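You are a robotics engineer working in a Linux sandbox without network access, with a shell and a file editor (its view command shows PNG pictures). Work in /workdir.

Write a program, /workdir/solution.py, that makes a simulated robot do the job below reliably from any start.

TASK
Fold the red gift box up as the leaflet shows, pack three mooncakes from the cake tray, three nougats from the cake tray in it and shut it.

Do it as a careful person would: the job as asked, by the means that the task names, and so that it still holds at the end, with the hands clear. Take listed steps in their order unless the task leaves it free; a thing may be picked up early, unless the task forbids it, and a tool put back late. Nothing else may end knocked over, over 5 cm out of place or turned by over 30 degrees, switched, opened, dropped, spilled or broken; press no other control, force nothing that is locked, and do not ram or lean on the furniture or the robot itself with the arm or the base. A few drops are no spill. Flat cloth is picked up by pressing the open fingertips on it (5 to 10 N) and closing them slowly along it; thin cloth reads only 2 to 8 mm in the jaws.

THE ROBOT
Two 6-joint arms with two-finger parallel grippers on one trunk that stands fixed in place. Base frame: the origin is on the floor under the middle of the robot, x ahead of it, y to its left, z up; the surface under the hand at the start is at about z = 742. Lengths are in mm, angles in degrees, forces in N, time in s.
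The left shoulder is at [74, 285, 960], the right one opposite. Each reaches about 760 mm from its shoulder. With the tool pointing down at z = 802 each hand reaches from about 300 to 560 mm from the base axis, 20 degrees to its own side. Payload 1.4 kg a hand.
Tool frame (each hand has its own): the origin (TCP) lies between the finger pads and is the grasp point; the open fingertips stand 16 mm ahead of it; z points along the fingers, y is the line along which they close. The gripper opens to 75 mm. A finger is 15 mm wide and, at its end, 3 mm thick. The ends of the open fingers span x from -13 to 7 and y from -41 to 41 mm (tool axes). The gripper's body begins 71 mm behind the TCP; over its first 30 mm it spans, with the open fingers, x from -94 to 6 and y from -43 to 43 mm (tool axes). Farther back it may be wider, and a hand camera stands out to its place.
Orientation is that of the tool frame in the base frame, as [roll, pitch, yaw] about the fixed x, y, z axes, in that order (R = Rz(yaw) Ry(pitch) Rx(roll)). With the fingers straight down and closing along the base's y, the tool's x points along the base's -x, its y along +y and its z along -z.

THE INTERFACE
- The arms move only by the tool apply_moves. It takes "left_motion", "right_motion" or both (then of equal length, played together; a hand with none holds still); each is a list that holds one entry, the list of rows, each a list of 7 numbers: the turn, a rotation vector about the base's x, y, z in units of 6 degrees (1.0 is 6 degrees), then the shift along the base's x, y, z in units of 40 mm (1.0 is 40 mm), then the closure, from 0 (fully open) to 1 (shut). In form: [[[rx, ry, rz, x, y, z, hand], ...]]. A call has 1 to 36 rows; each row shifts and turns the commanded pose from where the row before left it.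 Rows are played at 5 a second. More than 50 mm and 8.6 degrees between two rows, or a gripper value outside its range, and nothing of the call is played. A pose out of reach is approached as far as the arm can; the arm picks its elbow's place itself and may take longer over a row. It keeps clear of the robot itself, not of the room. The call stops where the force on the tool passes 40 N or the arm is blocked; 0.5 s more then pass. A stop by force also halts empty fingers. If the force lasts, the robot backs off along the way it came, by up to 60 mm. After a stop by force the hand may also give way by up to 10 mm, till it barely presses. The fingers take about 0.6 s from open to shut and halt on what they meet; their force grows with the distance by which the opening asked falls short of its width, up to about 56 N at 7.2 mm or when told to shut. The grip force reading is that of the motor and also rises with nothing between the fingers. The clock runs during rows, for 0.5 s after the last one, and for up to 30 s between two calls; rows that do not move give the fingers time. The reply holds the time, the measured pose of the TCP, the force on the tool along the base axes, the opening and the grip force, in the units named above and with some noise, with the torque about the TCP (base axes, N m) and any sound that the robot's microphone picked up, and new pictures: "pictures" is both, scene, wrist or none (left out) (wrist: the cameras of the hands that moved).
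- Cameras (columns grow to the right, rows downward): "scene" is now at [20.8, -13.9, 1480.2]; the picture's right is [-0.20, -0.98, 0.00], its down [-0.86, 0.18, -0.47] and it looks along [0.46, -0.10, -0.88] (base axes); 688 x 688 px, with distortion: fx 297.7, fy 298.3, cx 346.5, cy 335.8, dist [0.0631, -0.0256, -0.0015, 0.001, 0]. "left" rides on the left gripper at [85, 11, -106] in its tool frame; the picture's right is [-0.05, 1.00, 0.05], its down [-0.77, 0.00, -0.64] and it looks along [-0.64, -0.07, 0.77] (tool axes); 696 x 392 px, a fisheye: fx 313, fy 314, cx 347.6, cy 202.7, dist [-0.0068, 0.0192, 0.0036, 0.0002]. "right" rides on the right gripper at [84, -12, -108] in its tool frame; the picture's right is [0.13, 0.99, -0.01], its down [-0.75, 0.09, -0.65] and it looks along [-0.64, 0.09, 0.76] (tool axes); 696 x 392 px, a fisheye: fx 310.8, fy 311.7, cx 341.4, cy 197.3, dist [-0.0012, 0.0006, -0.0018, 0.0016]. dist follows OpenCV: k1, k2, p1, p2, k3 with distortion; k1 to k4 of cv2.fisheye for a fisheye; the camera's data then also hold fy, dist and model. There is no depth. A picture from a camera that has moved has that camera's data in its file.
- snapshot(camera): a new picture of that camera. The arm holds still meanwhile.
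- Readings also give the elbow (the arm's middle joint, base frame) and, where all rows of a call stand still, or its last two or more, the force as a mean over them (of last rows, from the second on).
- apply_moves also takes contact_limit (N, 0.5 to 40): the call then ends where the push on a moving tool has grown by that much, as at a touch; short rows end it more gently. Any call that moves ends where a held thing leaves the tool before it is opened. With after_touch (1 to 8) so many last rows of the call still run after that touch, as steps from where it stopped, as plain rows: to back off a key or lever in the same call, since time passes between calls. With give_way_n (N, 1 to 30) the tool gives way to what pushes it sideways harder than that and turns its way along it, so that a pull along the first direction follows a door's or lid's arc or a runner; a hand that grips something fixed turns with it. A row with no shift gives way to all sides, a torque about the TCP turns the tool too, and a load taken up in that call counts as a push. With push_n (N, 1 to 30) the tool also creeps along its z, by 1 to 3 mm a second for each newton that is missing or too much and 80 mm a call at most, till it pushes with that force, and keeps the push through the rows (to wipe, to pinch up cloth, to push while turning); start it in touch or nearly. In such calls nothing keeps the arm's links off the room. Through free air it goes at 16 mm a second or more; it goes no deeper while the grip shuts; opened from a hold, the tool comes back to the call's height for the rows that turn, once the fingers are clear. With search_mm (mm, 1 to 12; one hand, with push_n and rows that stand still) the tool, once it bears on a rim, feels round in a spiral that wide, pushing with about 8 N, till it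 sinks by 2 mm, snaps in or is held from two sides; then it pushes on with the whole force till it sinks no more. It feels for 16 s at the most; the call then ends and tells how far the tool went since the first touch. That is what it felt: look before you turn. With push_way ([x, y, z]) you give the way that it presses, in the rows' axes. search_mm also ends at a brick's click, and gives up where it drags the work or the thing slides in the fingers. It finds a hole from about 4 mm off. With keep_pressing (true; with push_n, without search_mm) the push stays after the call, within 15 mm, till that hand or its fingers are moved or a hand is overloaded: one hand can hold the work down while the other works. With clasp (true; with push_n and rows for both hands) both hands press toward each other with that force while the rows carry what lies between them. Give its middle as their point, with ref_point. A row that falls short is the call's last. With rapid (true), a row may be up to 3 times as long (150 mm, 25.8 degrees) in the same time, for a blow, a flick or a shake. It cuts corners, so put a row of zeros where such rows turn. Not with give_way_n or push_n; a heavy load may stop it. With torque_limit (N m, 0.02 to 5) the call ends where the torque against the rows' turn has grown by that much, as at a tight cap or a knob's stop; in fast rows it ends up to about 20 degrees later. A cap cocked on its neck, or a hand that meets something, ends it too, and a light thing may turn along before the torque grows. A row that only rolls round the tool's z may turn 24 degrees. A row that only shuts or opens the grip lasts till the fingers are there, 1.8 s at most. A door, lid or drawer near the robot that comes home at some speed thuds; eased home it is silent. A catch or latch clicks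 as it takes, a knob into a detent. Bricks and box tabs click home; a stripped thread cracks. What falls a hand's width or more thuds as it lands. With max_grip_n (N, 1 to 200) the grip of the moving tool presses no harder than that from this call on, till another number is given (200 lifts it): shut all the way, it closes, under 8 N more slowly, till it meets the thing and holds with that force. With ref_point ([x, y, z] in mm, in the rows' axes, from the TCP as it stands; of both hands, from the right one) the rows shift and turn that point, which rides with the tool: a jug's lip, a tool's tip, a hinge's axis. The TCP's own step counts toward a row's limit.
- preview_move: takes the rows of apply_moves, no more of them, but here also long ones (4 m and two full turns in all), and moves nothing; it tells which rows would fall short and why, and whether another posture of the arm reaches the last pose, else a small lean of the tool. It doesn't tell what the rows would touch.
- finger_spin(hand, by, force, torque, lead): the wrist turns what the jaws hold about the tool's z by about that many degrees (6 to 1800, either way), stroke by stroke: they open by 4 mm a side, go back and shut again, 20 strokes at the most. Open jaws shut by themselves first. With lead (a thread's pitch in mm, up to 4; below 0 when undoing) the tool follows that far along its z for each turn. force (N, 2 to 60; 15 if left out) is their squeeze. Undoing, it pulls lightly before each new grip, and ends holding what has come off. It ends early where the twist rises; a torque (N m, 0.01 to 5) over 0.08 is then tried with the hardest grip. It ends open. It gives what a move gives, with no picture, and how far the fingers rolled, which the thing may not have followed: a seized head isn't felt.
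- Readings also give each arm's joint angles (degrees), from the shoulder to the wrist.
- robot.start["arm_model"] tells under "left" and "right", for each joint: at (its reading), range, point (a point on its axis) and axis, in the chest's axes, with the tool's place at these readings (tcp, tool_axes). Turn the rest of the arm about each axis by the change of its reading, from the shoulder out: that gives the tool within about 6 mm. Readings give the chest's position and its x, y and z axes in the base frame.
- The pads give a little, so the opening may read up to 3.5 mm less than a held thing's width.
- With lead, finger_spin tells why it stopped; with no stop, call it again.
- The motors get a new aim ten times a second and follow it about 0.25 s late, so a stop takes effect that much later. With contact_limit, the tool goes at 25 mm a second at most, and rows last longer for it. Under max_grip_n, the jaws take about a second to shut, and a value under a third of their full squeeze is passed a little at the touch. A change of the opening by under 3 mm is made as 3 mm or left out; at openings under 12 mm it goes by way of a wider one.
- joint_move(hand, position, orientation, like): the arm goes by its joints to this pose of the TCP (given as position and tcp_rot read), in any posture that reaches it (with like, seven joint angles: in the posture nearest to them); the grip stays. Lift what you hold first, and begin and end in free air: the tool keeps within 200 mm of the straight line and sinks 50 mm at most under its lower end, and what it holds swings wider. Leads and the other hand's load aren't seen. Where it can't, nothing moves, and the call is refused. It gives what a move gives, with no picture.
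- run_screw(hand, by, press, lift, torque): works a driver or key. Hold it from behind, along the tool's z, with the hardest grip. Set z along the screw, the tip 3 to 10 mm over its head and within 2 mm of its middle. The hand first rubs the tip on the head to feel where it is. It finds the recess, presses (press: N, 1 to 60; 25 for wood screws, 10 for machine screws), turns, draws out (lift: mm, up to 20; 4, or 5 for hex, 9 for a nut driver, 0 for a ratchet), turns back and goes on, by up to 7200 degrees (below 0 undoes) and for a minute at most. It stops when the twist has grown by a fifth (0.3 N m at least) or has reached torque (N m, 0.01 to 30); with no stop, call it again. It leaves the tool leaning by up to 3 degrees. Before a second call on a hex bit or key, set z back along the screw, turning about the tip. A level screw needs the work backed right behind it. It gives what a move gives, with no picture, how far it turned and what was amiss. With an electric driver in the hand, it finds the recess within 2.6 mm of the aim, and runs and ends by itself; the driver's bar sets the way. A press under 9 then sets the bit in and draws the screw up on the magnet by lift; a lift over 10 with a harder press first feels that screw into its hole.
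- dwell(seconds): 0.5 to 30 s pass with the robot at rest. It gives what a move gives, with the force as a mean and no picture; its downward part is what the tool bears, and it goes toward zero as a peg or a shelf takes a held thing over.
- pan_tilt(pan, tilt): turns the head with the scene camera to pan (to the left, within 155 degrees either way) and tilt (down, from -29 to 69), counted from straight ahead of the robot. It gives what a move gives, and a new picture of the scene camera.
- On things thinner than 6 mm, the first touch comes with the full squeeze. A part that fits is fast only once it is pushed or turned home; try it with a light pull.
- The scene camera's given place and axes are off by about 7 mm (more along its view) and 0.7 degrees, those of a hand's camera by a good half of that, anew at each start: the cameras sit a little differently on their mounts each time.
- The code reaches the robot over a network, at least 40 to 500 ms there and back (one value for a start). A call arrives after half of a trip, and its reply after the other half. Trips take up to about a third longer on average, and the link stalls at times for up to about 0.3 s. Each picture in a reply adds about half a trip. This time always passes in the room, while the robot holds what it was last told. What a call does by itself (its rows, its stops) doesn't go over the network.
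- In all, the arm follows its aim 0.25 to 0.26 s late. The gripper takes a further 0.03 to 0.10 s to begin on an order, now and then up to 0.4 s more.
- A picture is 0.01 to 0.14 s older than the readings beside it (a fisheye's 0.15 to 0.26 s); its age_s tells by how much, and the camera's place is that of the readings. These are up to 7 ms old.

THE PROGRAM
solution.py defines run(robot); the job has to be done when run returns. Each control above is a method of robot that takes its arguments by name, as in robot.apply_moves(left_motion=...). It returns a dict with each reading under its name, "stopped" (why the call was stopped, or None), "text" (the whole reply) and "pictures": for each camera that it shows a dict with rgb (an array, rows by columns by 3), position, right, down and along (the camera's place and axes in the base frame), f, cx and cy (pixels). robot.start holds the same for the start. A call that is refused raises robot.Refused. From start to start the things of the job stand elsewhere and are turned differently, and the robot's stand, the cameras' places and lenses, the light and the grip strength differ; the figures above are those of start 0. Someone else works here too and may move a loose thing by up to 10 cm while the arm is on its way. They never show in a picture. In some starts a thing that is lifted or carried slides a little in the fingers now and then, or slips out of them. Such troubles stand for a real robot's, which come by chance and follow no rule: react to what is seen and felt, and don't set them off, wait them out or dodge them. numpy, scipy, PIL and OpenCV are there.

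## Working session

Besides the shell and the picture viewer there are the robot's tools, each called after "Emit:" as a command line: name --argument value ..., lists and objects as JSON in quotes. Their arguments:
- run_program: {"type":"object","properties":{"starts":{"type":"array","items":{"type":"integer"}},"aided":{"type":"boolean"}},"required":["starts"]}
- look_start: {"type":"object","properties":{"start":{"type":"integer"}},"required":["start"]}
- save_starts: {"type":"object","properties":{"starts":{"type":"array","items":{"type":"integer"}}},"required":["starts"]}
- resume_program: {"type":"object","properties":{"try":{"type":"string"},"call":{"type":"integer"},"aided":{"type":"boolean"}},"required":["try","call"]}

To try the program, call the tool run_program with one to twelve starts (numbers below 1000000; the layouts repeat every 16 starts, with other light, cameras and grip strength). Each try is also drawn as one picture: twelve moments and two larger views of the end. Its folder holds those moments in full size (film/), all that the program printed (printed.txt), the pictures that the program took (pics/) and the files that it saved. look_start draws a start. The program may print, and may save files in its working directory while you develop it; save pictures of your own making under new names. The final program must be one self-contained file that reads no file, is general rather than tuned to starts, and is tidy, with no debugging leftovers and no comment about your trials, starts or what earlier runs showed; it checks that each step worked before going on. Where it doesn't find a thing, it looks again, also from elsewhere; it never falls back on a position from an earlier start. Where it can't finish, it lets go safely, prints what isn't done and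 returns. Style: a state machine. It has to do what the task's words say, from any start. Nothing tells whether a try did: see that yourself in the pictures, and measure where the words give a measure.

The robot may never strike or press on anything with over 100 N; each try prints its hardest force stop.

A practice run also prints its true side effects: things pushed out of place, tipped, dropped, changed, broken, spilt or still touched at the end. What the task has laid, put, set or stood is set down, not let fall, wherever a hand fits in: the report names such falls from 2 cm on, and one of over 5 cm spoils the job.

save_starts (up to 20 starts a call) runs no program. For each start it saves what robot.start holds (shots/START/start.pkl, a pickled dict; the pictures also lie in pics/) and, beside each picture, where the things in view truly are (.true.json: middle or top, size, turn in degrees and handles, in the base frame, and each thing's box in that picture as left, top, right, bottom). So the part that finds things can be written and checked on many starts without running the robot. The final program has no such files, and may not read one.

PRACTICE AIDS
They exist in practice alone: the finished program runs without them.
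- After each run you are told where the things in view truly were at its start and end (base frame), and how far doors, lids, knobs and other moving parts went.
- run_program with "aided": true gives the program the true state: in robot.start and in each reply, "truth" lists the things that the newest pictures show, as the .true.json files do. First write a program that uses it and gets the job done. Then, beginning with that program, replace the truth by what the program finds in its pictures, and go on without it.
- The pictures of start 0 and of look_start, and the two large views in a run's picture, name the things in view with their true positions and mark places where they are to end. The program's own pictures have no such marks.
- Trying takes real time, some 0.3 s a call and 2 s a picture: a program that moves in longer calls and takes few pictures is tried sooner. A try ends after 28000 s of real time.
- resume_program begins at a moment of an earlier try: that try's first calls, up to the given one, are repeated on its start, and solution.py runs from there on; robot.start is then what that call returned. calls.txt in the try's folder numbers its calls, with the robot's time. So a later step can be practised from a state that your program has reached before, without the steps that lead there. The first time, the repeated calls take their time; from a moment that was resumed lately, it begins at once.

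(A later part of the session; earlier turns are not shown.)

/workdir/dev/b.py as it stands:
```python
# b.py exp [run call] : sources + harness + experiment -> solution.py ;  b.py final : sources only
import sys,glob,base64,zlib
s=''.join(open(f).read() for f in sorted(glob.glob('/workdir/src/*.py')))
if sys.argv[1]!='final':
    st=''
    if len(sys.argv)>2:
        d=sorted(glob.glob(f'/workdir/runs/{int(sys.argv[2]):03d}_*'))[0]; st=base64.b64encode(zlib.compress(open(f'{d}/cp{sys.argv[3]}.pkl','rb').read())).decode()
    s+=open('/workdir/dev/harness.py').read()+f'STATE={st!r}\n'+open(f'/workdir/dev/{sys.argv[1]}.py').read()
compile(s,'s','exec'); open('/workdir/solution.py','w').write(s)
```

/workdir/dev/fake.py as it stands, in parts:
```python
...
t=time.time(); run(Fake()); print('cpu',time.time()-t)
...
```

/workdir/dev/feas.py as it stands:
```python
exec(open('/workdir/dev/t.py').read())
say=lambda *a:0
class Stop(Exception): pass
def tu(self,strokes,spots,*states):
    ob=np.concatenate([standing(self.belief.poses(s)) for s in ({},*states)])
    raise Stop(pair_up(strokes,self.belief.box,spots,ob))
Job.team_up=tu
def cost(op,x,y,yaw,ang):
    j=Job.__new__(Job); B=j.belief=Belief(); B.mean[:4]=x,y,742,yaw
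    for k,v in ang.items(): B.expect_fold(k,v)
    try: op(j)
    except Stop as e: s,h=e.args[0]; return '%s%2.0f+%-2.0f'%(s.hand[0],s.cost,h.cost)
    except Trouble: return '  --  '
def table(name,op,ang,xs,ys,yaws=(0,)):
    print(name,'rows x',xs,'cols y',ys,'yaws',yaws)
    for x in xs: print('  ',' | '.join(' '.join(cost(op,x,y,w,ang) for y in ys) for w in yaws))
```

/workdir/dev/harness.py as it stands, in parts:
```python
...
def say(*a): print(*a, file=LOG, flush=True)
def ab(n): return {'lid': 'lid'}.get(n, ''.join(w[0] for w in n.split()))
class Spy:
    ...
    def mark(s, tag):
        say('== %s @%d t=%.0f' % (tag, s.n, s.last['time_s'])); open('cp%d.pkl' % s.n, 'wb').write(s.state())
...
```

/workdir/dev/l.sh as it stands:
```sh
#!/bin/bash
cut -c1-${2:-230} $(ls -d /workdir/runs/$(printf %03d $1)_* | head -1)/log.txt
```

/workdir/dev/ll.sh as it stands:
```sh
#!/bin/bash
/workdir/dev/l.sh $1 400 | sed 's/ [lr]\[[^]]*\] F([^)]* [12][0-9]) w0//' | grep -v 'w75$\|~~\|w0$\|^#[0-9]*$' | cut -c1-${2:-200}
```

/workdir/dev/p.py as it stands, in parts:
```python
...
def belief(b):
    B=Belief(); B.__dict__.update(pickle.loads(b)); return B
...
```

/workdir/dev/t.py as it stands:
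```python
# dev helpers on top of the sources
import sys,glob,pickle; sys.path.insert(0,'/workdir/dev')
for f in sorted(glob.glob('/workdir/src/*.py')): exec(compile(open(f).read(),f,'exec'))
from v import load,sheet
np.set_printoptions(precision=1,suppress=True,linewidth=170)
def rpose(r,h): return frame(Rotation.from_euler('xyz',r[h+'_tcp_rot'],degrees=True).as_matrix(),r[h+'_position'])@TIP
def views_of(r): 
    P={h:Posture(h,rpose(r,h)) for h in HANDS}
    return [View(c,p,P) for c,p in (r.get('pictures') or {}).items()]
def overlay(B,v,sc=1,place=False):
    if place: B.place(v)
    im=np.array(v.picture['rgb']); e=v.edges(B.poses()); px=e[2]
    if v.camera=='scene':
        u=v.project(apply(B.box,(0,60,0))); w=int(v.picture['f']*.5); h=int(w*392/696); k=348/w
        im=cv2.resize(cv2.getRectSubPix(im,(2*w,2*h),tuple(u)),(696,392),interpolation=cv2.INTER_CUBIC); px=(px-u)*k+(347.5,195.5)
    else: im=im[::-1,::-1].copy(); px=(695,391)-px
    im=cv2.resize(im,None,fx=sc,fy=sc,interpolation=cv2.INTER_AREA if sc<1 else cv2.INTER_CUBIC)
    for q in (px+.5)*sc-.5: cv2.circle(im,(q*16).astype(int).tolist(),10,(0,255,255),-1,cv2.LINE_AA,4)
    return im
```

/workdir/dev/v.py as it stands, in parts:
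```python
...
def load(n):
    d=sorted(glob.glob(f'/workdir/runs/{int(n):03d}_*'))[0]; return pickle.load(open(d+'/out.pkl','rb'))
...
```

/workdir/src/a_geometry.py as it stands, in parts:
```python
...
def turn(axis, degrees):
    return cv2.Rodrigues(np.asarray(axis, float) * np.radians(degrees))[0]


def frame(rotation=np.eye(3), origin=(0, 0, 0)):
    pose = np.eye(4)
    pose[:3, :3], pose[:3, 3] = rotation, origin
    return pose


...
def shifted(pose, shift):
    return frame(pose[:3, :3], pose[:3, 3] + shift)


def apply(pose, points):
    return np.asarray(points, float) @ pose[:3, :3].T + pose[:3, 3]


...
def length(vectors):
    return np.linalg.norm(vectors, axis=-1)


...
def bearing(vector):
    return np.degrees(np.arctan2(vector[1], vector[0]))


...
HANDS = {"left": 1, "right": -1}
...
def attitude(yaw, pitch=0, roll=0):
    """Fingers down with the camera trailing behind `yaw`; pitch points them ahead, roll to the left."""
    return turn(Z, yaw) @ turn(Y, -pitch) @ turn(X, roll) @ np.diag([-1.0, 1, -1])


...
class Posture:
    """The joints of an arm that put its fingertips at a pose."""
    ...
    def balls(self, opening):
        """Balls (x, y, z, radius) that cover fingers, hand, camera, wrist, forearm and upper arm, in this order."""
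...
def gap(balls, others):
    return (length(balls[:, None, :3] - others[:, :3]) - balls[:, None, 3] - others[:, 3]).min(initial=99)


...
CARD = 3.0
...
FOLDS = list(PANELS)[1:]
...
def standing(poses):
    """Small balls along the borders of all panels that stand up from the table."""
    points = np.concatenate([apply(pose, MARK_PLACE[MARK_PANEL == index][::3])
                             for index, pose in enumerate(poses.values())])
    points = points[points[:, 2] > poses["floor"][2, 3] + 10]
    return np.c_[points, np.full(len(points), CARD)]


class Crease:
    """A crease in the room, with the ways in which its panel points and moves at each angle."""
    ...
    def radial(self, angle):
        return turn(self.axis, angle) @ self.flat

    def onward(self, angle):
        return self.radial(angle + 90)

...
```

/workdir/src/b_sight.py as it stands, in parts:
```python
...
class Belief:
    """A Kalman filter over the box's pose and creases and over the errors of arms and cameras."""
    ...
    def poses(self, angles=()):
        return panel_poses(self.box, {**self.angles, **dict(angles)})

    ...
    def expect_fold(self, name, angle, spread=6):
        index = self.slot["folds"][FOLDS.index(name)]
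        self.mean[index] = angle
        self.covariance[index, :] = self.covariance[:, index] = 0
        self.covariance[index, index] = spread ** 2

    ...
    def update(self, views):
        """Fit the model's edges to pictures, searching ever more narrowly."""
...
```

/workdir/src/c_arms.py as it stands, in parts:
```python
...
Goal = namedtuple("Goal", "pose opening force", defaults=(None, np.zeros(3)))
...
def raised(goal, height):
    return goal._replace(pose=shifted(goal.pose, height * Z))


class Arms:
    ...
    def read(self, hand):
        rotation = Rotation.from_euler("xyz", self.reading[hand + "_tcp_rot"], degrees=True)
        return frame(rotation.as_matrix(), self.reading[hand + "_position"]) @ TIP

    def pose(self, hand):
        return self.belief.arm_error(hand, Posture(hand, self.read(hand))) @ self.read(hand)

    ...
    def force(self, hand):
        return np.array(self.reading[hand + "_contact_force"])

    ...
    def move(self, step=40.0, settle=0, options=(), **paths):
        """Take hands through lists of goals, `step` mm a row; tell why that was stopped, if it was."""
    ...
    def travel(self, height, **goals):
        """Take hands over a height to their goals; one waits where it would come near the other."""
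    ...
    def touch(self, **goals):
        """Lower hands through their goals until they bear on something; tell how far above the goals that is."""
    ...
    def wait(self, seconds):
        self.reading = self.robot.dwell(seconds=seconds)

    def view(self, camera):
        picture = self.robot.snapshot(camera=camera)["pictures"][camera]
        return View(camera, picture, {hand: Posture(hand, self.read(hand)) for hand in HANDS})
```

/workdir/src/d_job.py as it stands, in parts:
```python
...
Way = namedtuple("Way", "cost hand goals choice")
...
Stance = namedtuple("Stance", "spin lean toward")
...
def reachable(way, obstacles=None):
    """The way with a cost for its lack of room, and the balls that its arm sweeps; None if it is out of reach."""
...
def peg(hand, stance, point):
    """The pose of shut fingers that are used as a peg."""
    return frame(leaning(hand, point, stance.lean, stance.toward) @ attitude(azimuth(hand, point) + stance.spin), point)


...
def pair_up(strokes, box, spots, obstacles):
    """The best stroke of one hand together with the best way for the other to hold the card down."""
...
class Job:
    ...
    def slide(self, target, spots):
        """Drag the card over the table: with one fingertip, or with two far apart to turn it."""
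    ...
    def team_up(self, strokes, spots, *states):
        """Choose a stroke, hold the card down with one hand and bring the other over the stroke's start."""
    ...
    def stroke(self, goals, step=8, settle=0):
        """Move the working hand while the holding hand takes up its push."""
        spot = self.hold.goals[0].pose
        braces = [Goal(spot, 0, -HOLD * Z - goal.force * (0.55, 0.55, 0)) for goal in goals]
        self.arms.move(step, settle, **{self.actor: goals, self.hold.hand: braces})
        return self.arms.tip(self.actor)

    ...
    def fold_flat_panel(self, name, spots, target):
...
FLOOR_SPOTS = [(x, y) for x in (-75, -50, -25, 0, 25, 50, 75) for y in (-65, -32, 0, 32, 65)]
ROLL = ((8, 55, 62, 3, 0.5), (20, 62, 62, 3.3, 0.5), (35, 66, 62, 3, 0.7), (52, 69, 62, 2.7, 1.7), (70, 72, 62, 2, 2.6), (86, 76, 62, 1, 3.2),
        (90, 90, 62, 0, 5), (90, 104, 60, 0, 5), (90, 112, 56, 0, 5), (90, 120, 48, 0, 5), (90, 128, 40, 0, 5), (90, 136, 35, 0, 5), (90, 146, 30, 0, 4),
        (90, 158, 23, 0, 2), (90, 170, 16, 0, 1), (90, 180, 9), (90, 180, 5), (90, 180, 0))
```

```bash
cd /workdir && dev/l.sh 68 | tail -42
```

```text
#239 l[-166.6 295.0 167.4] F(0 1 -1) w75 r[-81.5 -328.7 168.8] F(-1 -1 -0) w75
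   fit s1.00 l1.00 r1.00 [394.9 115.6 743.2  -7.6] fw=53 wt=12 iw=20 ls=76 lfe=83 lbe=83 rs=79 rfe=84 rbe=96
   plan right [-50] 22 hold (0, 65) (45, 12, 0) 4
#243 l[-1.7 66.9 12.9] F(2 1 1) w0 r[50.0 -171.3 100.6] F(-0 1 1) w63 rbe=96 rfe=86 ls=77 fw=52
#244 l[-1.7 66.2 4.1] F(-0 -1 1) w0
#245 l[-2.0 66.2 2.8] F(2 0 9) w0
#246 l[-3.5 67.6 0.9] F(0 1 20) w0
#247 l[-3.6 67.6 0.8] F(1 0 22) w0 r[49.5 -172.7 83.6] F(0 -1 2) w63
#248 l[-3.6 67.6 0.8] F(1 1 21) w0 r[50.3 -162.9 83.8] F(-4 -4 0) w63 iw=23 wt=14
#249 l[-3.6 66.4 1.1] F(-1 3 22) w0 r[54.6 -111.3 91.1] F(-4 -4 -1) w63 iw=24 wt=16 rfe=87 fw=80 ls=76
#250 l[-3.6 66.4 1.1] F(-1 3 21) w0 r[54.3 -90.5 84.2] F(-1 -3 2) w63 iw=28 wt=19 rfe=93 fw=91
#251 l[-3.5 66.6 1.1] F(-1 2 23) w0 r[53.8 -83.4 76.2] F(-3 -8 5) w63 iw=44 wt=18 rfe=97 fw=92 rs=79
#252 l[-3.6 66.9 1.0] F(1 0 22) w0 r[53.8 -81.3 68.3] F(2 -1 8) w63 rfe=96 wt=19 iw=57 fw=91
#253 l[-3.7 67.4 1.0] F(1 0 21) w0 r[53.8 -80.7 60.1] F(4 1 7) w63 rfe=95 iw=71
#254 l[-3.6 67.4 1.0] F(1 0 21) w0 r[53.4 -78.9 55.7] F(-1 -4 12) w60 wt=22 iw=72
#255 l[-3.5 67.5 1.0] F(1 0 22) w0 r[53.4 -77.8 51.1] F(-0 -4 13) w56 rfe=94 iw=80 rs=80
#256 l[-3.5 67.5 1.0] F(-0 0 22) w0 r[53.3 -75.5 45.6] F(-1 -4 12) w48 rfe=93 wt=23 iw=88 rs=81
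#257 l[-3.5 67.5 1.0] F(1 0 23) w0 r[53.7 -71.6 41.8] F(-3 -4 14) w40 rfe=92 wt=25 iw=92 rs=82
#258 l[-3.5 67.5 1.0] F(0 1 22) w0 r[53.8 -70.4 38.5] F(2 0 16) w35 wt=26 iw=96
#259 l[-3.4 67.5 1.0] F(-0 1 21) w0 r[53.9 -72.3 36.2] F(2 1 18) w32 iw=102 fw=90 rs=83
#260 l[-3.4 67.5 1.0] F(0 1 21) w0 r[53.3 -75.1 34.9] F(1 -1 22) w27 rfe=90 iw=108 rs=84
#262 l[-3.5 67.5 1.0] F(-0 -0 22) w0 r[53.2 -80.1 27.0] F(-0 -1 11) w17 wt=43 iw=119 rs=87
#263 l[-2.0 65.6 3.0] F(-1 1 6) w0 r[54.3 -83.2 25.7] F(-0 0 -0) w10 !stopped in row 1 (right hand): the held thing left the tool; the commanded pose is now the measured one iw=121 wt=55 rs=88
T stopped in row 1 (right hand): the held thing left the tool; the commanded pose is now the measured one
== rolled @263 t=503
13.688243123766092 (-88, Stance(spin=-60, lean=30, toward=60))
#264 l[-3.6 66.1 15.1] F(0 -0 -3) w0
#265 l[-15.4 49.1 77.2] F(-2 1 -0) w0 !left hand out of reach, approached as far as the arm can: row 8 (row 8: the arm would meet the other arm; short by 6.0 mm and 7.0 degrees)
<run_path>.Trouble: a hand fell short of its goal
run:1035 main:1072 travel:649 move:614
== end @265 t=507
```

```bash
cd /workdir
cat > tmp/q.py <<'E'
exec(open('/workdir/dev/t.py').read())
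st=pickle.load(open('/workdir/runs/068_start0/cp263.pkl','rb')); B=Belief(); B.__dict__.update(st[1])
rb=Posture('right',st[2]['right']).balls(11); print(Posture('right',st[2]['right']).angles)
s2=pickle.load(open('/workdir/runs/068_start0/cp265.pkl','rb')); lb=Posture('left',s2[2]['left']).balls(0)
D=length(lb[:,None,:3]-rb[:,:3])-lb[:,None,3]-rb[:,3]; print(D.min(),np.unravel_index(D.argmin(),D.shape))
best=[]
for x in (-88,-75):
  for stn in [Stance(s,l,t) for s in range(-100,101,20) for l in (10,20,30,40) for t in (-30,0,30,60,90)]:
    g=Goal(peg('left',stn,apply(B.box,(x,-81,58))),0,-20*Z)
    o=reachable(Way(0,'left',[g],(x,stn)))
    if o: best.append((round(gap(rb,o[1])),round(o[0].cost),x,stn[:]))
for l in (10,20,30,40): print(sorted([b for b in best if b[3][1]==l])[::-1][:4])
E
python tmp/q.py
```

```text
[40.9 58.9 59.6 49.3 96.  48.7]
-4.739630296627112 (np.int64(16), np.int64(16))
[(7, 8, -88, (-100, 10, 30)), (4, 0, -88, (-80, 10, 60)), (1, 5, -88, (-100, 10, 0)), (0, 0, -75, (-100, 10, 60))]
[(16, 8, -88, (-80, 20, 60)), (8, 0, -75, (-80, 20, 60)), (8, 0, -88, (-60, 20, 60)), (3, 0, -88, (-60, 20, 90))]
[(20, 1, -88, (-60, 30, 60)), (16, 7, -75, (-80, 30, 60)), (12, 11, -88, (-60, 30, 30)), (12, 0, -88, (-40, 30, 60))]
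[(15, 4, -75, (-40, 40, 60)), (11, 7, -88, (-60, 40, 90)), (9, 0, -75, (-60, 40, 90)), (5, 7, -75, (-40, 40, 30))]
```

```bash
cd /workdir && cat > dev/e4.py <<'E'
def ang(): return ' '.join('%s=%.0f'%(ab(n),SPY.T[n]['now']) for n in ('front wall','wall top','inner wall','left side','right side') if n in SPY.T)
def main(j):
    A=j.arms; B=j.belief.box; st=Stance(-70,25,60)
    p=A.pose('left'); A.move(20,left=[Goal(shifted(p,85*Z)),Goal(shifted(p,(-50,40,85)))])
    A.travel(j.table+80,left=Goal(peg('left',st,apply(B,(-70,60,80))),0))
    g=Goal(peg('left',st,apply(B,(-90,-81,58))),0,-20*Z)
    A.move(left=[Goal(shifted(g.pose,15*Z),0)])
    A.view('left')
    h=A.touch(left=g)['left']
    for k,f in enumerate((8,12,16,20,24,28)):
        A.move(5,1,left=[raised(g,h-k*.8)._replace(force=-f*Z)]); say('   F',A.force('left'),ang())
    A.wait(3); A.view('left')
    A.move(10,left=[Goal(g.pose),Goal(shifted(g.pose,25*Z))]); A.move(left=[Goal(shifted(g.pose,(0,100,40)))])
    p=A.pose('right'); A.move(20,right=[Goal(p,30),Goal(p,30),Goal(shifted(p,60*Z),30)]); A.view('right'); say(ang())
E
python dev/b.py e4 68 263 && python dev/fake.py | tail -3
```

```text
== end @281 t=0
```

Emit:
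resume_program --try "068_start0" --call 263 --aided true

```text
start 0: the program ran to its end; ended at 509 s after 2 calls; force stops 0; side effects: gift front is still touched; gift inner is still touched; picture: runs/069_start0/film.png
truly, at the start (base frame, mm): red gift box middle [425.0, 126.0, 744.0], turned -20.0 degrees; mooncake middle [471.0, -344.0, 756.0], turned 10.0 degrees; red gift box inside top [425.0, 128.0, 745.0], turned -20.0 degrees; mooncake middle [358.0, -272.0, 756.0], turned 133.0 degrees; mooncake middle [450.0, -170.0, 756.0], turned 145.0 degrees; nougat middle [388.0, -363.0, 756.0], turned 123.0 degrees; nougat middle [361.0, -186.0, 756.0], turned -17.0 degrees; nougat middle [459.0, -262.0, 756.0], turned 31.0 degrees; red gift box left front ear middle [265.0, 66.0, 744.0], turned to -0.0 degrees (shut 90.0, open 0.0); cake tray middle [414.0, -260.0, 749.0], turned -167.0 degrees; red gift box wall top middle [375.0, -8.0, 744.0], turned to -0.0 degrees (shut 90.0, open 0.0); red gift box inner wall middle [364.0, -35.0, 744.0], turned to -0.0 degrees (shut 90.0, open 0.0); red gift box front wall middle [385.0, 20.0, 744.0], turned to -0.0 degrees (shut 90.0, open 0.0); red gift box left side middle [305.0, 171.0, 744.0], turned to 0.0 degrees (shut 90.0, open 0.0); red gift box right front ear middle [505.0, -24.0, 744.0], turned to 0.0 degrees (shut 90.0, open 0.0); red gift box left back ear middle [344.0, 276.0, 744.0], turned to 0.0 degrees (shut 90.0, open 0.0)
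truly, at the end (base frame, mm): red gift box middle [397.0, 126.0, 744.0], turned -7.0 degrees; mooncake middle [471.0, -344.0, 756.0], turned 10.0 degrees; red gift box inside top [397.0, 127.0, 745.0], turned -7.0 degrees; mooncake middle [450.0, -170.0, 756.0], turned 145.0 degrees; nougat middle [388.0, -363.0, 756.0], turned 123.0 degrees; nougat middle [361.0, -186.0, 756.0], turned -17.0 degrees; nougat middle [459.0, -262.0, 756.0], turned 31.0 degrees; red gift box right front ear middle [460.0, 35.0, 771.0], turned to 90.0 degrees (shut 90.0, open 0.0); red gift box inner wall middle [388.0, 47.0, 775.0], turned to 120.9 degrees (shut 90.0, open 0.0); red gift box wall top middle [387.0, 43.0, 799.0], turned to 55.4 degrees (shut 90.0, open 0.0); red gift box front wall middle [387.0, 40.0, 770.0], turned to 90.5 degrees (shut 90.0, open 0.0); red gift box left back ear middle [334.0, 219.0, 771.0], turned to 85.3 degrees (shut 90.0, open 0.0); red gift box right side middle [499.0, 114.0, 770.0], turned to 87.7 degrees (shut 90.0, open 0.0); red gift box left side middle [295.0, 138.0, 770.0], turned to 87.7 degrees (shut 90.0, open 0.0); red gift box back wall middle [410.0, 238.0, 744.0], turned to 0.0 degrees (shut 90.0, open 0.0); red gift box left front ear middle [314.0, 52.0, 771.0], turned to 90.0 degrees (shut 90.0, open 0.0)
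truly, parts that move: red gift box left front ear turns from 90 (shut) to 0 (open) degrees: -0 at the start, -0 to 90 on the way, 90 at the end; red gift box wall top turns from 90 (shut) to 0 (open) degrees: -0 at the start, -0 to 55.4 on the way, 55.4 at the end; red gift box inner wall turns from 90 (shut) to 0 (open) degrees: -0 at the start, -0 to 121.1 on the way, 120.9 at the end; red gift box front wall turns from 90 (shut) to 0 (open) degrees: -0 at the start, -0 to 91.5 on the way, 90.5 at the end; red gift box left side turns from 90 (shut) to 0 (open) degrees: 0 at the start, 0 to 87.7 on the way, 87.7 at the end; red gift box right front ear turns from 90 (shut) to 0 (open) degrees: 0 at the start, 0 to 96.7 on the way, 90 at the end; red gift box left back ear turns from 90 (shut) to 0 (open) degrees: 0 at the start, 0 to 85.3 on the way, 85.3 at the end; red gift box left lid wing turns from 90 (shut) to 0 (open) degrees: 0 at the start, 0 to 0 on the way, 0 at the end
```

```bash
cd /workdir && dev/l.sh 69 | tail -42
```

```text
#264 l[-60.4 99.5 85.9] F(4 -1 -1) w0 lfe=90
#265 l[-65.7 87.3 81.1] F(2 -1 -0) w0 !left hand out of reach, approached as far as the arm can: row 13 (row 13: the arm would meet the other arm; short by 2.0 mm and 8.0 degrees) ls=88
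<run_path>.Trouble: a hand fell short of its goal
run:1035 main:1047 travel:649 move:614
== end @265 t=509
```

```bash
cd /workdir && sed -i 's/(-50,40,85)/(0,150,85)/; s/(-70,60,80)/(-70,200,80)/' dev/e4.py && python dev/b.py e4 68 263 && cat > tmp/q2.py <<'E'
exec(open('/workdir/dev/t.py').read())
st=pickle.load(open('/workdir/runs/068_start0/cp263.pkl','rb')); B=Belief(); B.__dict__.update(st[1])
rb=Posture('right',st[2]['right']).balls(11)
s2=pickle.load(open('/workdir/runs/069_start0/cp265.pkl','rb')); lb=Posture('left',s2[2]['left']).balls(0)
D=length(lb[:,None,:3]-rb[:,:3])-lb[:,None,3]-rb[:,3]; print(D.min(),np.unravel_index(D.argmin(),D.shape))
for stn in ((-70,25,60),(-60,30,60),(-60,35,70)):
  o=[]
  for y in (200,150,100,50,0,-40,-81):
    lb=Posture('left',peg('left',Stance(*stn),apply(B.box,(-90,y,75)))).balls(0)
    D=length(lb[:,None,:3]-rb[:,:3])-lb[:,None,3]-rb[:,3]; o.append((round(D.min()),*map(int,np.unravel_index(D.argmin(),D.shape))))
  print(stn,o)
E
python tmp/q2.py
```

```text
-6.087906618733555 (np.int64(16), np.int64(18))
(-70, 25, 60) [(85, 16, 16), (58, 16, 18), (31, 10, 15), (-6, 10, 15), (2, 10, 15), (2, 8, 15), (19, 4, 15)]
(-60, 30, 60) [(78, 16, 16), (52, 16, 18), (28, 16, 15), (-10, 10, 15), (-4, 10, 15), (5, 8, 15), (21, 4, 15)]
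(-60, 35, 70) [(60, 16, 16), (26, 16, 15), (2, 16, 15), (-17, 10, 15), (-1, 10, 15), (6, 8, 15), (26, 4, 15)]
```

```bash
cd /workdir && cat > dev/e4.py <<'E'
def on_roll(crease, along, rotation, wall, knee, overlap, opening, inward=0.0, down=0.0):
    angle = wall + knee
    root = crease.middle + along * crease.axis + 53.1 * crease.radial(wall) + 6.8 * crease.radial(wall + 0.4 * knee)
    point = root + 49.6 * crease.radial(angle) - overlap * crease.radial(max(angle, 100)) - CARD / 2 * crease.onward(angle)
    point += (np.interp(angle, (170, 200), (3, 0)) + opening / 2) * crease.flat
    return Goal(frame(rotation, point), opening, -inward * crease.flat - down * Z)
def main(j):
    A=j.arms
    for n,a in (('front wall',54),('wall top',12),('inner wall',20)): j.belief.expect_fold(n,a)
    crease=Crease(j.belief.poses(), "front wall")
    S=[(54,32,34,40),(64,45,34,40,3,1),(76,44,34,40,3,1),(88,42,34,40,3,3),(91,55,34,36,3,6),(91,70,34,32,2,8),(91,85,34,28,1,10),(90,100,34,28,1,12),(90,110,34,28,0,14),(90,120,34,28,0,16),(90,130,34,25,0,16),(90,140,34,21,0,16)]
    ways=[]
    for hand, along, side, pitch in product(HANDS, (0,), (1, -1), (0,)):
        rotation = attitude(bearing(side * crease.axis), pitch)
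        goals = [on_roll(crease, along, rotation, *stage) for stage in S[::3]]
        goals[0] = goals[0]._replace(pose=shifted(goals[0].pose, 12 * crease.flat))
        ways.append(Way(0, hand, goals, (along, rotation)))
    way = j.team_up(ways, FLOOR_SPOTS, {"front wall": 90, "inner wall": 90})
    j.stroke(way.goals[:1])
    def go(g):
        j.stroke([g], 10)
        for _ in range(8):
            if A.force(j.actor)[2] > 24: A.wait(3)
    for s in S: go(on_roll(crease,*way.choice,*s))
    A.view(j.actor); SPY.mark('half')
    def astride(z,w,down): return Goal(frame(way.choice[1],crease.middle+z*Z+(1.5-w/2)*crease.flat),w,-down*Z)
    try:
        for s in ((42,18,14),(38,15,14),(32,12,12),(24,12,8),(16,12,5),(16,8,0),(16,0,0)): go(astride(*s))
    except Trouble as e: say(e)
    A.wait(3); SPY.mark('down')
    p=A.pose('right'); A.move(20,right=[Goal(p,30),Goal(p,30),Goal(shifted(p,60*Z),30)]); A.view('right')
E
python dev/b.py e4 55 238 && python dev/fake.py | tail -5
```

```text
   plan right [0] 0 hold (0, 65) (45, 12, 0) 4
== half @256 t=0
== down @264 t=0
== end @266 t=0
```

Emit:
resume_program --try "055_start0" --call 238 --aided true

```text
start 0: the program ran to its end; ended at 516 s after 32 calls; force stops 0; side effects: gift is still touched; picture: runs/070_start0/film.png
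truly, at the start (base frame, mm): red gift box middle [425.0, 126.0, 744.0], turned -20.0 degrees; mooncake middle [471.0, -344.0, 756.0], turned 10.0 degrees; red gift box inside top [425.0, 128.0, 745.0], turned -20.0 degrees; mooncake middle [358.0, -272.0, 756.0], turned 133.0 degrees; mooncake middle [450.0, -170.0, 756.0], turned 145.0 degrees; nougat middle [388.0, -363.0, 756.0], turned 123.0 degrees; nougat middle [361.0, -186.0, 756.0], turned -17.0 degrees; nougat middle [459.0, -262.0, 756.0], turned 31.0 degrees; red gift box left front ear middle [265.0, 66.0, 744.0], turned to -0.0 degrees (shut 90.0, open 0.0); cake tray middle [414.0, -260.0, 749.0], turned -167.0 degrees; red gift box wall top middle [375.0, -8.0, 744.0], turned to -0.0 degrees (shut 90.0, open 0.0); red gift box inner wall middle [364.0, -35.0, 744.0], turned to -0.0 degrees (shut 90.0, open 0.0); red gift box front wall middle [385.0, 20.0, 744.0], turned to -0.0 degrees (shut 90.0, open 0.0); red gift box left side middle [305.0, 171.0, 744.0], turned to 0.0 degrees (shut 90.0, open 0.0); red gift box right front ear middle [505.0, -24.0, 744.0], turned to 0.0 degrees (shut 90.0, open 0.0); red gift box left back ear middle [344.0, 276.0, 744.0], turned to 0.0 degrees (shut 90.0, open 0.0)
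truly, at the end (base frame, mm): red gift box middle [397.0, 126.0, 744.0], turned -7.0 degrees; mooncake middle [471.0, -344.0, 756.0], turned 10.0 degrees; red gift box inside top [397.0, 127.0, 745.0], turned -7.0 degrees; mooncake middle [358.0, -272.0, 756.0], turned 133.0 degrees; mooncake middle [450.0, -170.0, 756.0], turned 145.0 degrees; nougat middle [388.0, -363.0, 756.0], turned 123.0 degrees; nougat middle [361.0, -186.0, 756.0], turned -17.0 degrees; nougat middle [459.0, -262.0, 756.0], turned 31.0 degrees; red gift box inner wall middle [386.0, 32.0, 803.0], turned to 72.0 degrees (shut 90.0, open 0.0); red gift box back wall middle [410.0, 238.0, 744.0], turned to 0.0 degrees (shut 90.0, open 0.0); red gift box wall top middle [383.0, 8.0, 790.0], turned to 31.3 degrees (shut 90.0, open 0.0); red gift box front wall middle [385.0, 24.0, 765.0], turned to 53.7 degrees (shut 90.0, open 0.0); red gift box left back ear middle [330.0, 220.0, 775.0], turned to 85.3 degrees (shut 90.0, open 0.0); red gift box right back ear middle [483.0, 196.0, 775.0], turned to 96.4 degrees (shut 90.0, open 0.0); red gift box right front ear middle [464.0, 32.0, 775.0], turned to 86.4 degrees (shut 90.0, open 0.0); red gift box left front ear middle [309.0, 48.0, 775.0], turned to 80.9 degrees (shut 90.0, open 0.0)
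truly, parts that move: red gift box left front ear turns from 90 (shut) to 0 (open) degrees: -0 at the start, -0 to 99.2 on the way, 80.9 at the end; red gift box wall top turns from 90 (shut) to 0 (open) degrees: -0 at the start, -0 to 57.5 on the way, 31.3 at the end; red gift box inner wall turns from 90 (shut) to 0 (open) degrees: -0 at the start, -0 to 122.3 on the way, 72 at the end; red gift box front wall turns from 90 (shut) to 0 (open) degrees: -0 at the start, -0 to 91.8 on the way, 53.7 at the end; red gift box left side turns from 90 (shut) to 0 (open) degrees: 0 at the start, 0 to 76.6 on the way, 76.6 at the end; red gift box right front ear turns from 90 (shut) to 0 (open) degrees: 0 at the start, 0 to 98.6 on the way, 86.4 at the end; red gift box left back ear turns from 90 (shut) to 0 (open) degrees: 0 at the start, 0 to 85.3 on the way, 85.3 at the end; red gift box left lid wing turns from 90 (shut) to 0 (open) degrees: 0 at the start, 0 to 0 on the way, 0 at the end
```

```bash
cd /workdir && dev/ll.sh 70 | tail -52
```

```text
   plan right [0] 0 hold (0, 65) (45, 12, 0) 4
#239 l[-2.6 65.3 17.9] F(-0 -0 1) w0 r[1.1 -167.4 81.6] F(-0 0 -0) w40 rbe=96 fw=52 ls=77 rfe=86
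#244 r[0.5 -165.2 66.1] F(-1 -0 2) w40
#245 r[-0.8 -155.3 66.4] F(-5 -4 1) w40 iw=22 wt=13
#246 r[2.5 -118.3 71.1] F(-4 -3 1) w40 iw=25 wt=16 fw=74 lfe=85
#247 r[2.9 -103.6 72.6] F(-4 -5 0) w40 fw=85 rfe=88 lfe=88
#248 r[3.3 -93.8 70.9] F(-7 -9 1) w40 wt=18 iw=26 fw=91 rfe=96 lfe=94
#249 r[3.2 -89.7 69.0] F(-5 -8 4) w36 wt=20 iw=31 fw=92 rfe=97 lfe=95
#250 r[3.4 -87.0 65.9] F(-3 -4 8) w31 wt=23 iw=36 rfe=98 lfe=96
#251 r[3.5 -83.4 61.3] F(-1 -3 12) w28 wt=33 iw=41 lfe=99
#252 r[3.6 -83.5 58.9] F(-1 -3 18) w28 wt=32 iw=46
#253 r[3.3 -83.9 56.5] F(2 -1 21) w28 wt=31 iw=56
#254 r[2.4 -85.6 53.8] F(-0 -1 25) w28 iw=58
#255 wt=36 iw=59 rfe=99
#256 r[2.3 -83.6 52.1] F(-0 -2 26) w25 iw=61 rfe=98
#257 iw=70 fw=91 rfe=97 lfe=98
#258 r[3.3 -82.4 48.4] F(0 -2 22) w21 wt=39 iw=82 rfe=94 lfe=94
#259 iw=83 lfe=93
== half @259 t=499
#260 r[3.3 -80.8 44.6] F(-2 -2 22) w18 wt=34 iw=98 fw=88 rfe=89 lfe=89
#261 r[2.6 -81.7 41.0] F(0 -0 24) w17 iw=107 fw=89 rfe=90 lfe=90
#262 r[1.6 -82.6 38.8] F(2 -0 26) w16 iw=111
#263 wt=46 iw=122 fw=90
#264 r[2.2 -81.5 25.0] F(1 0 11) w13 wt=48
#265 r[1.3 -81.3 19.2] F(1 1 10) w13 wt=50
#266 r[1.2 -82.5 19.4] F(-0 -0 3) w9 wt=56
#267 r[2.4 -84.1 19.4] F(5 5 5) w8 wt=57
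#268 wt=58
== down @268 t=514
#269 r[1.8 -83.8 77.3] F(-6 -5 -2) w30 iw=72 wt=31 fw=54 rfe=86 lfe=81
== end @270 t=516
```

```bash
cd /workdir
cat > tmp/q.py <<'E'
exec(open('/workdir/dev/t.py').read())
def feas(x,y,yaw):
    B=Belief(); B.mean[:4]=x,y,742,yaw
    for n in FOLDS:
        if 'side' in n or 'ear' in n or n in('front wall','wall top','inner wall'): B.expect_fold(n,90)
    c=Crease(B.poses(),'front wall'); ways=[]
    for hand,al,side in product(HANDS,(35,55,75),(1,-1)):
        R0=attitude(bearing(side*c.axis)); R=attitude(bearing(side*c.axis),-24)
        p=c.middle-al*side*c.axis
        gs=[Goal(frame(R0,p+110*c.flat+20*Z),62),Goal(frame(R0,p+60*Z),62,-3*c.flat),Goal(frame(R,p+10*Z-3*c.flat),10)]
        ways.append(Way(0,hand,gs,(al,side)))
    try: s,h=pair_up(ways,B.box,FLOOR_SPOTS,standing(B.poses())); return '%s%d%+d %2.0f+%-2.0f'%(s.hand[0],*s.choice,s.cost,h.cost)
    except Trouble: return '    --     '
for yaw in (20,0,-20,-40):
    print('yaw',yaw,'cols y -100..200')
    for x in (360,400,440,480): print(' ',x,' | '.join(feas(x,y,yaw) for y in (-100,-25,50,125,200)))
E
python tmp/q.py
```

```text
yaw 20 cols y -100..200
  360 r35-1  0+12 | r55-1  2+13 | r75-1  9+9  |     --      |     --     
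  400 r75-1  0+13 | r75-1  8+8  |     --      |     --      |     --     
  440 r75-1 12+14 |     --      |     --      |     --      |     --     
  480     --      |     --      |     --      |     --      |     --     
yaw 0 cols y -100..200
  360 r35-1  0+6  | r35-1  0+7  | r35-1  4+8  | r75-1  8+10 |     --     
  400 r35-1  0+7  | r55-1  0+8  | r75-1  4+9  |     --      |     --     
  440 r75-1  0+8  | r75-1  7+14 |     --      |     --      |     --     
  480 r75-1 15+12 |     --      |     --      |     --      |     --     
yaw -20 cols y -100..200
  360     --      |     --      |     --      | r35+1 19+10 | r35+1  7+7 
  400 r35-1  0+10 | r35-1  0+10 | r35-1  0+4  | r55-1  0+7  | r35+1 14+7 
  440 r35-1  0+14 | r35-1  0+5  | r55-1  1+13 | r75-1 15+15 |     --     
  480 r55-1  3+8  | r75-1  1+13 | r75-1 14+7  |     --      |     --     
yaw -40 cols y -100..200
  360     --      | r35+1 14+10 | r55+1  0+8  | r55+1  0+9  | r75+1  0+9 
  400     --      | r35+1 11+10 | r35+1  0+8  | r35+1  0+9  | r75+1 20+9 
  440 r35-1  0+17 | r35-1  0+9  | r35-1  0+7  | r35-1  0+6  |     --     
  480 r35-1  0+14 | r35-1  0+17 | r35-1  0+10 | r35+1  4+10 |     --     
```

```bash
cd /workdir && cat > dev/e4.py <<'E'
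def main(j):
    A=j.arms
    for n,a in (('front wall',54),('wall top',12),('inner wall',20)): j.belief.expect_fold(n,a)
    j.slide(shifted(j.belief.box,(-15,-65,0)),FLOOR_SPOTS)
    SPY.mark('slid')
    crease=Crease(j.belief.poses(), "front wall")
    S=((54,32,62),(72,45,62,3,1),(82,56,62,3,2),(90,66+0,62,2.5,3),(91,80,62,1,4))+ROLL[6:-3]
    ways=[]
    for hand, al, side in product(HANDS, (55,75), (1, -1)):
        rotation = attitude(bearing(side * crease.axis)); along=-al*side
        goals = [on_roll(crease, along, rotation, *stage) for stage in S[::3]]
        goals[0] = goals[0]._replace(pose=shifted(goals[0].pose, 12 * crease.flat))
        goals.append(Goal(frame(attitude(bearing(side * crease.axis),-24),crease.middle+along*crease.axis+10*Z),10))
        ways.append(Way(0.2*al, hand, goals, (along, rotation)))
    way = j.team_up(ways, FLOOR_SPOTS, {"front wall": 90, "inner wall": 90})
    j.stroke(way.goals[:1])
    def go(g):
        try: j.stroke([g], 10)
        except Trouble as e:
            if 'held thing' not in str(e): raise
    for s in S:
        go(on_roll(crease,*way.choice,*s))
        for _ in range(8):
            if A.force(j.actor)[2] > 22: A.wait(3)
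    along,R=way.choice
    def astride(z,w,pitch,down=0): return Goal(frame(R@turn(Y,-pitch),crease.middle+along*crease.axis+z*Z+(1.5-w/2)*crease.flat),w,-down*Z)
    for s in ((25,12,0),(25,12,-12),(25,12,-24),(25,9,-24)): go(astride(*s))
    SPY.mark('pitched')
    for z in np.arange(20,-14,-2.):
        go(astride(z,9,-24))
        if A.force(j.actor)[2]>31: break
    A.wait(3); A.view('right'); A.view('scene'); SPY.mark('down')
    p=A.pose('right'); A.move(20,right=[Goal(p,30),Goal(p,30),Goal(shifted(p,60*Z),30)]); A.view('right')
E
python dev/b.py e4 55 238 && python dev/fake.py | tail -8; python - <<'E'
exec(open('/workdir/dev/t.py').read())
print(attitude(0,-24)-attitude(0)@turn(Y,24))
E
```

```text
cpu 6.476185083389282
   slide [('left', ((0, 65), Stance(spin=0, lean=0, toward=0)))]
== slid @248 t=0
   plan right [55] 11 hold (-25, 65) (45, 20, -60) 10
== pitched @271 t=0
== down @291 t=0
== end @293 t=0

[[0. 0. 0.]
 [0. 0. 0.]
 [0. 0. 0.]]
```

Emit:
resume_program --try "055_start0" --call 238 --aided true

```text
start 0: the program ran to its end; ended at 541 s after 53 calls; force stops 0; side effects: gift is still touched; picture: runs/071_start0/film.png
truly, at the start (base frame, mm): red gift box middle [425.0, 126.0, 744.0], turned -20.0 degrees; mooncake middle [471.0, -344.0, 756.0], turned 10.0 degrees; red gift box inside top [425.0, 128.0, 745.0], turned -20.0 degrees; mooncake middle [358.0, -272.0, 756.0], turned 133.0 degrees; mooncake middle [450.0, -170.0, 756.0], turned 145.0 degrees; nougat middle [388.0, -363.0, 756.0], turned 123.0 degrees; nougat middle [361.0, -186.0, 756.0], turned -17.0 degrees; nougat middle [459.0, -262.0, 756.0], turned 31.0 degrees; red gift box left front ear middle [265.0, 66.0, 744.0], turned to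 -0.0 degrees (shut 90.0, open 0.0); cake tray middle [414.0, -260.0, 749.0], turned -167.0 degrees; red gift box wall top middle [375.0, -8.0, 744.0], turned to -0.0 degrees (shut 90.0, open 0.0); red gift box inner wall middle [364.0, -35.0, 744.0], turned to -0.0 degrees (shut 90.0, open 0.0); red gift box front wall middle [385.0, 20.0, 744.0], turned to -0.0 degrees (shut 90.0, open 0.0); red gift box left side middle [305.0, 171.0, 744.0], turned to 0.0 degrees (shut 90.0, open 0.0); red gift box right front ear middle [505.0, -24.0, 744.0], turned to 0.0 degrees (shut 90.0, open 0.0); red gift box left back ear middle [344.0, 276.0, 744.0], turned to 0.0 degrees (shut 90.0, open 0.0)
truly, at the end (base frame, mm): red gift box middle [383.0, 68.0, 744.0], turned -9.0 degrees; mooncake middle [471.0, -344.0, 756.0], turned 10.0 degrees; red gift box inside top [384.0, 70.0, 745.0], turned -9.0 degrees; mooncake middle [358.0, -272.0, 756.0], turned 133.0 degrees; mooncake middle [450.0, -170.0, 756.0], turned 145.0 degrees; nougat middle [388.0, -363.0, 756.0], turned 123.0 degrees; nougat middle [361.0, -186.0, 756.0], turned -17.0 degrees; nougat middle [459.0, -262.0, 756.0], turned 31.0 degrees; red gift box left back ear middle [325.0, 164.0, 771.0], turned to 85.1 degrees (shut 90.0, open 0.0); red gift box wall top middle [370.0, -14.0, 797.0], turned to 83.2 degrees (shut 90.0, open 0.0); red gift box back wall middle [402.0, 180.0, 744.0], turned to 0.0 degrees (shut 90.0, open 0.0); red gift box left front ear middle [298.0, -3.0, 771.0], turned to 89.6 degrees (shut 90.0, open 0.0); red gift box inner wall middle [370.0, -11.0, 772.0], turned to 96.0 degrees (shut 90.0, open 0.0); red gift box front wall middle [369.0, -18.0, 770.0], turned to 89.5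 degrees (shut 90.0, open 0.0); red gift box right back ear middle [468.0, 135.0, 771.0], turned to 96.1 degrees (shut 90.0, open 0.0); red gift box left side middle [283.0, 85.0, 770.0], turned to 89.0 degrees (shut 90.0, open 0.0)
truly, parts that move: red gift box left front ear turns from 90 (shut) to 0 (open) degrees: -0 at the start, -0 to 94.8 on the way, 89.6 at the end; red gift box wall top turns from 90 (shut) to 0 (open) degrees: -0 at the start, -0 to 83.2 on the way, 83.2 at the end; red gift box inner wall turns from 90 (shut) to 0 (open) degrees: -0 at the start, -0 to 123.2 on the way, 96 at the end; red gift box front wall turns from 90 (shut) to 0 (open) degrees: -0 at the start, -0 to 91.5 on the way, 89.5 at the end; red gift box left side turns from 90 (shut) to 0 (open) degrees: 0 at the start, 0 to 89 on the way, 89 at the end; red gift box right front ear turns from 90 (shut) to 0 (open) degrees: 0 at the start, 0 to 86.2 on the way, 85.9 at the end; red gift box left back ear turns from 90 (shut) to 0 (open) degrees: 0 at the start, 0 to 85.3 on the way, 85.1 at the end; red gift box left lid wing turns from 90 (shut) to 0 (open) degrees: 0 at the start, 0 to 0 on the way, 0 at the end
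```

```bash
cd /workdir && dev/ll.sh 71 | tail -52
```

```text
   slide [('left', ((0, 65), Stance(spin=0, lean=0, toward=0)))]
#239 l[-1.3 65.1 17.7] F(-0 -0 1) w0 rbe=96 rs=79 ls=77 fw=52 rfe=86
#242 rgb=(385, 71, 744, -9, 0) fw=50
#243 rgb=(383, 68, 744, -9, 0)
#244 l[-6.2 -0.5 20.9] F(-1 0 -2) w0 lfe=80
   fit s1.00 l0.99 r1.00 [380.5  58.6 743.2 -10.5] fw=52 wt=12 iw=20 ls=76 lfe=83 lbe=83 rs=79 rfe=84 rbe=96
== slid @248 t=483
   plan right [55] 11 hold (-25, 65) (0, 20, -60) 8
#249 l[-24.9 65.1 19.3] F(-1 -2 2) w0 r[-55.7 -172.2 100.8] F(0 0 1) w62
#253 r[-54.9 -172.9 85.1] F(0 1 2) w62
#254 r[-55.3 -162.3 84.5] F(-2 -2 0) w62 iw=23 wt=13 fw=52
#255 r[-50.5 -111.1 89.9] F(-3 -3 0) w62 iw=24 wt=16 lfe=87 fw=80 ls=76
#256 r[-50.4 -90.5 84.3] F(-2 -4 1) w62 iw=28 wt=19 lfe=94 fw=91
#257 r[-50.7 -83.0 76.1] F(-2 -6 6) w62 iw=46 wt=17 lfe=95 fw=92
#258 r[-50.9 -81.3 67.0] F(1 -4 10) w62 iw=61 lfe=94 fw=91 ls=77
#259 r[-50.5 -81.1 60.2] F(1 -2 9) w62 wt=16 iw=73 ls=78
#260 r[-50.7 -79.5 54.6] F(1 -4 16) w59 wt=19 iw=78 ls=79
#261 r[-50.9 -78.6 50.3] F(2 -4 17) w55 lfe=92 wt=18 iw=87 ls=80
#262 r[-51.1 -76.2 45.7] F(2 -4 17) w48 wt=21 iw=90 ls=81
#263 r[-51.7 -71.3 41.6] F(1 -3 18) w40 wt=23 iw=93 ls=82
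#264 r[-51.9 -70.3 38.0] F(2 -2 19) w36 iw=98 wt=24
#265 r[-52.0 -72.9 34.5] F(3 -1 19) w32 lfe=91 iw=105 wt=25 fw=90 ls=83
#266 r[-52.6 -76.0 33.1] F(2 -4 24) w25 lfe=90 wt=29 iw=111 ls=84
#267 iw=118 wt=39 ls=87
#268 l[-26.3 63.4 4.3] F(1 -0 2) w0 r[-53.5 -79.7 23.5] F(-0 -0 -0) w17 !stopped in row 1 (right hand): the held thing left the tool; the commanded pose is now the measured one iw=122 wt=44
#269 r[-53.4 -80.9 23.4] F(3 2 1) w13 iw=123 wt=48
#270 r[-53.9 -83.1 24.5] F(-5 -5 2) w12 iw=122 wt=50 ls=88
#271 r[-55.3 -82.8 26.1] F(-5 -4 3) w12
#272 r[-54.4 -84.5 26.2] F(0 0 2) w10 wt=54
== pitched @272 t=522
#273 r[-55.5 -83.7 24.9] F(1 -1 6) w10 iw=121 wt=55
#274 r[-55.7 -83.8 24.4] F(4 -1 9) w10 rgb=(383, 68, 744, -10, 0) wt=56
#275 r[-56.4 -84.0 23.9] F(0 -2 10) w10 iw=120 wt=58
#276 r[-56.4 -83.9 23.6] F(2 -2 12) w10
#277 r[-56.0 -84.3 22.9] F(0 -2 14) w9
#278 r[-56.0 -84.6 22.4] F(-3 -3 18) w9 wt=59
#279 l[-26.5 62.9 4.3] F(-1 -0 2) w0 r[-55.7 -84.9 24.8] F(0 -1 6) w9 !stopped in row 1 (right hand): the held thing left the tool; the commanded pose is now the measured one rgb=(383, 68, 744, -9, 0)
#280 r[-55.8 -85.7 19.3] F(-3 -1 25) w9 iw=113 wt=67
#281 r[-56.6 -85.8 18.4] F(-1 -3 26) w9 iw=108 wt=72
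#282 r[-57.0 -86.3 17.1] F(0 -1 28) w9 !heard: click, click iw=101 wt=80 ls=89
#283 r[-56.8 -86.7 16.2] F(-3 -2 29) w9
#284 r[-57.2 -87.2 14.8] F(-0 -1 30) w9
#285 r[-58.1 -87.6 13.2] F(2 -0 30) w9
#286 r[-58.1 -87.7 12.8] F(-3 -3 32) w9 iw=100
#287 wt=81
#289 iw=99
== down @289 t=539
#290 r[-56.4 -89.5 67.5] F(-3 -2 -1) w30 wt=83 iw=96
== end @291 t=541
```

```bash
cd /workdir
python dev/p.py 71 288-291 -s 1
```

```text
(no output)
```

View /workdir/tmp/a.png

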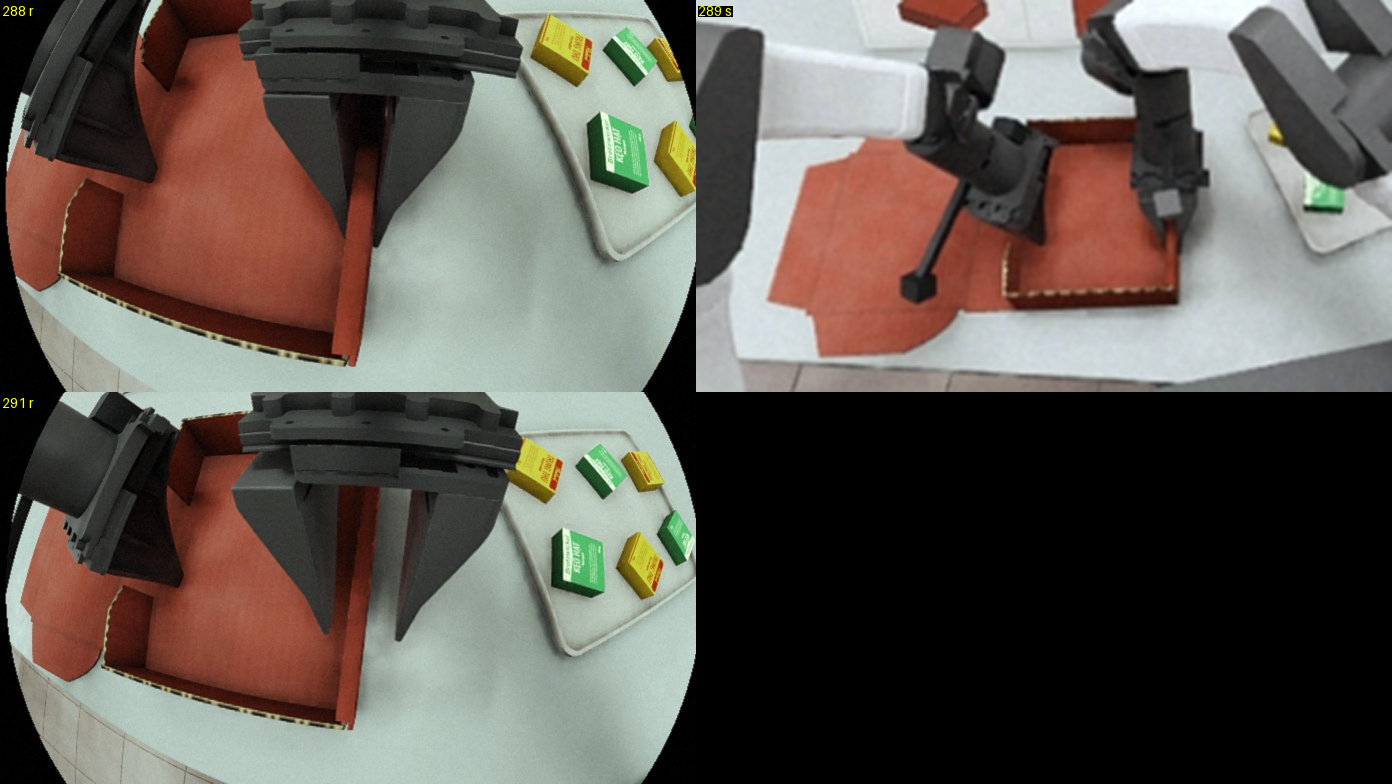

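```bash
cd /workdir && cat > tmp/q.py <<'E'
exec(open('/workdir/dev/feas.py').read())
ang={n:90 for n in FOLDS if 'side' in n or 'ear' in n or n in('front wall','wall top','inner wall')}
SP=[(x,y) for x in (-75,-40,0,40,75) for y in (152,190,230)]
for n in ('left lid wing','right lid wing','lid flap'):
    table(n,lambda j:j.fold_flat_panel(n,SP,165),ang,(340,400,460),(-80,-20,40),(-25,0,20))
E
time python tmp/q.py
```

```text
left lid wing rows x (340, 400, 460) cols y (-80, -20, 40) yaws (-25, 0, 20)
   l12+14 l17+9  l17+21 |   --     --     --   |   --     --     --  
   l17+12 l17+19 l20+25 | r16+11 r21+11 l17+17 |   --     --     --  
   l14+32   --     --   | r21+16 l17+14   --   | r 9+11 r18+11 l21+16
right lid wing rows x (340, 400, 460) cols y (-80, -20, 40) yaws (-25, 0, 20)
     --     --     --   | l18+4  l17+4  l17+12 | l21+15 l21+19 l20+18
     --     --     --   | l26+8  l24+8  l29+8  | l 9+4  l 9+4  l12+10
     --     --     --   |   --     --     --   | l18+8  l18+8  l18+9 
lid flap rows x (340, 400, 460) cols y (-80, -20, 40) yaws (-25, 0, 20)
   l 6+14 l 6+19 l13+14 | l 6+10 l 6+12 l 6+13 | l17+10 l17+8  l17+8 
   l16+22 l24+14 l14+25 | l 6+8  l 6+9  l 6+10 | l14+8  l 6+8  l 6+8 
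   l19+11 l30+18   --   | l 6+8  l 6+9  l13+11 | l14+8  l 6+8  l 6+16
real	1m47.067s
user	1m44.828s
sys	0m1.950s
```

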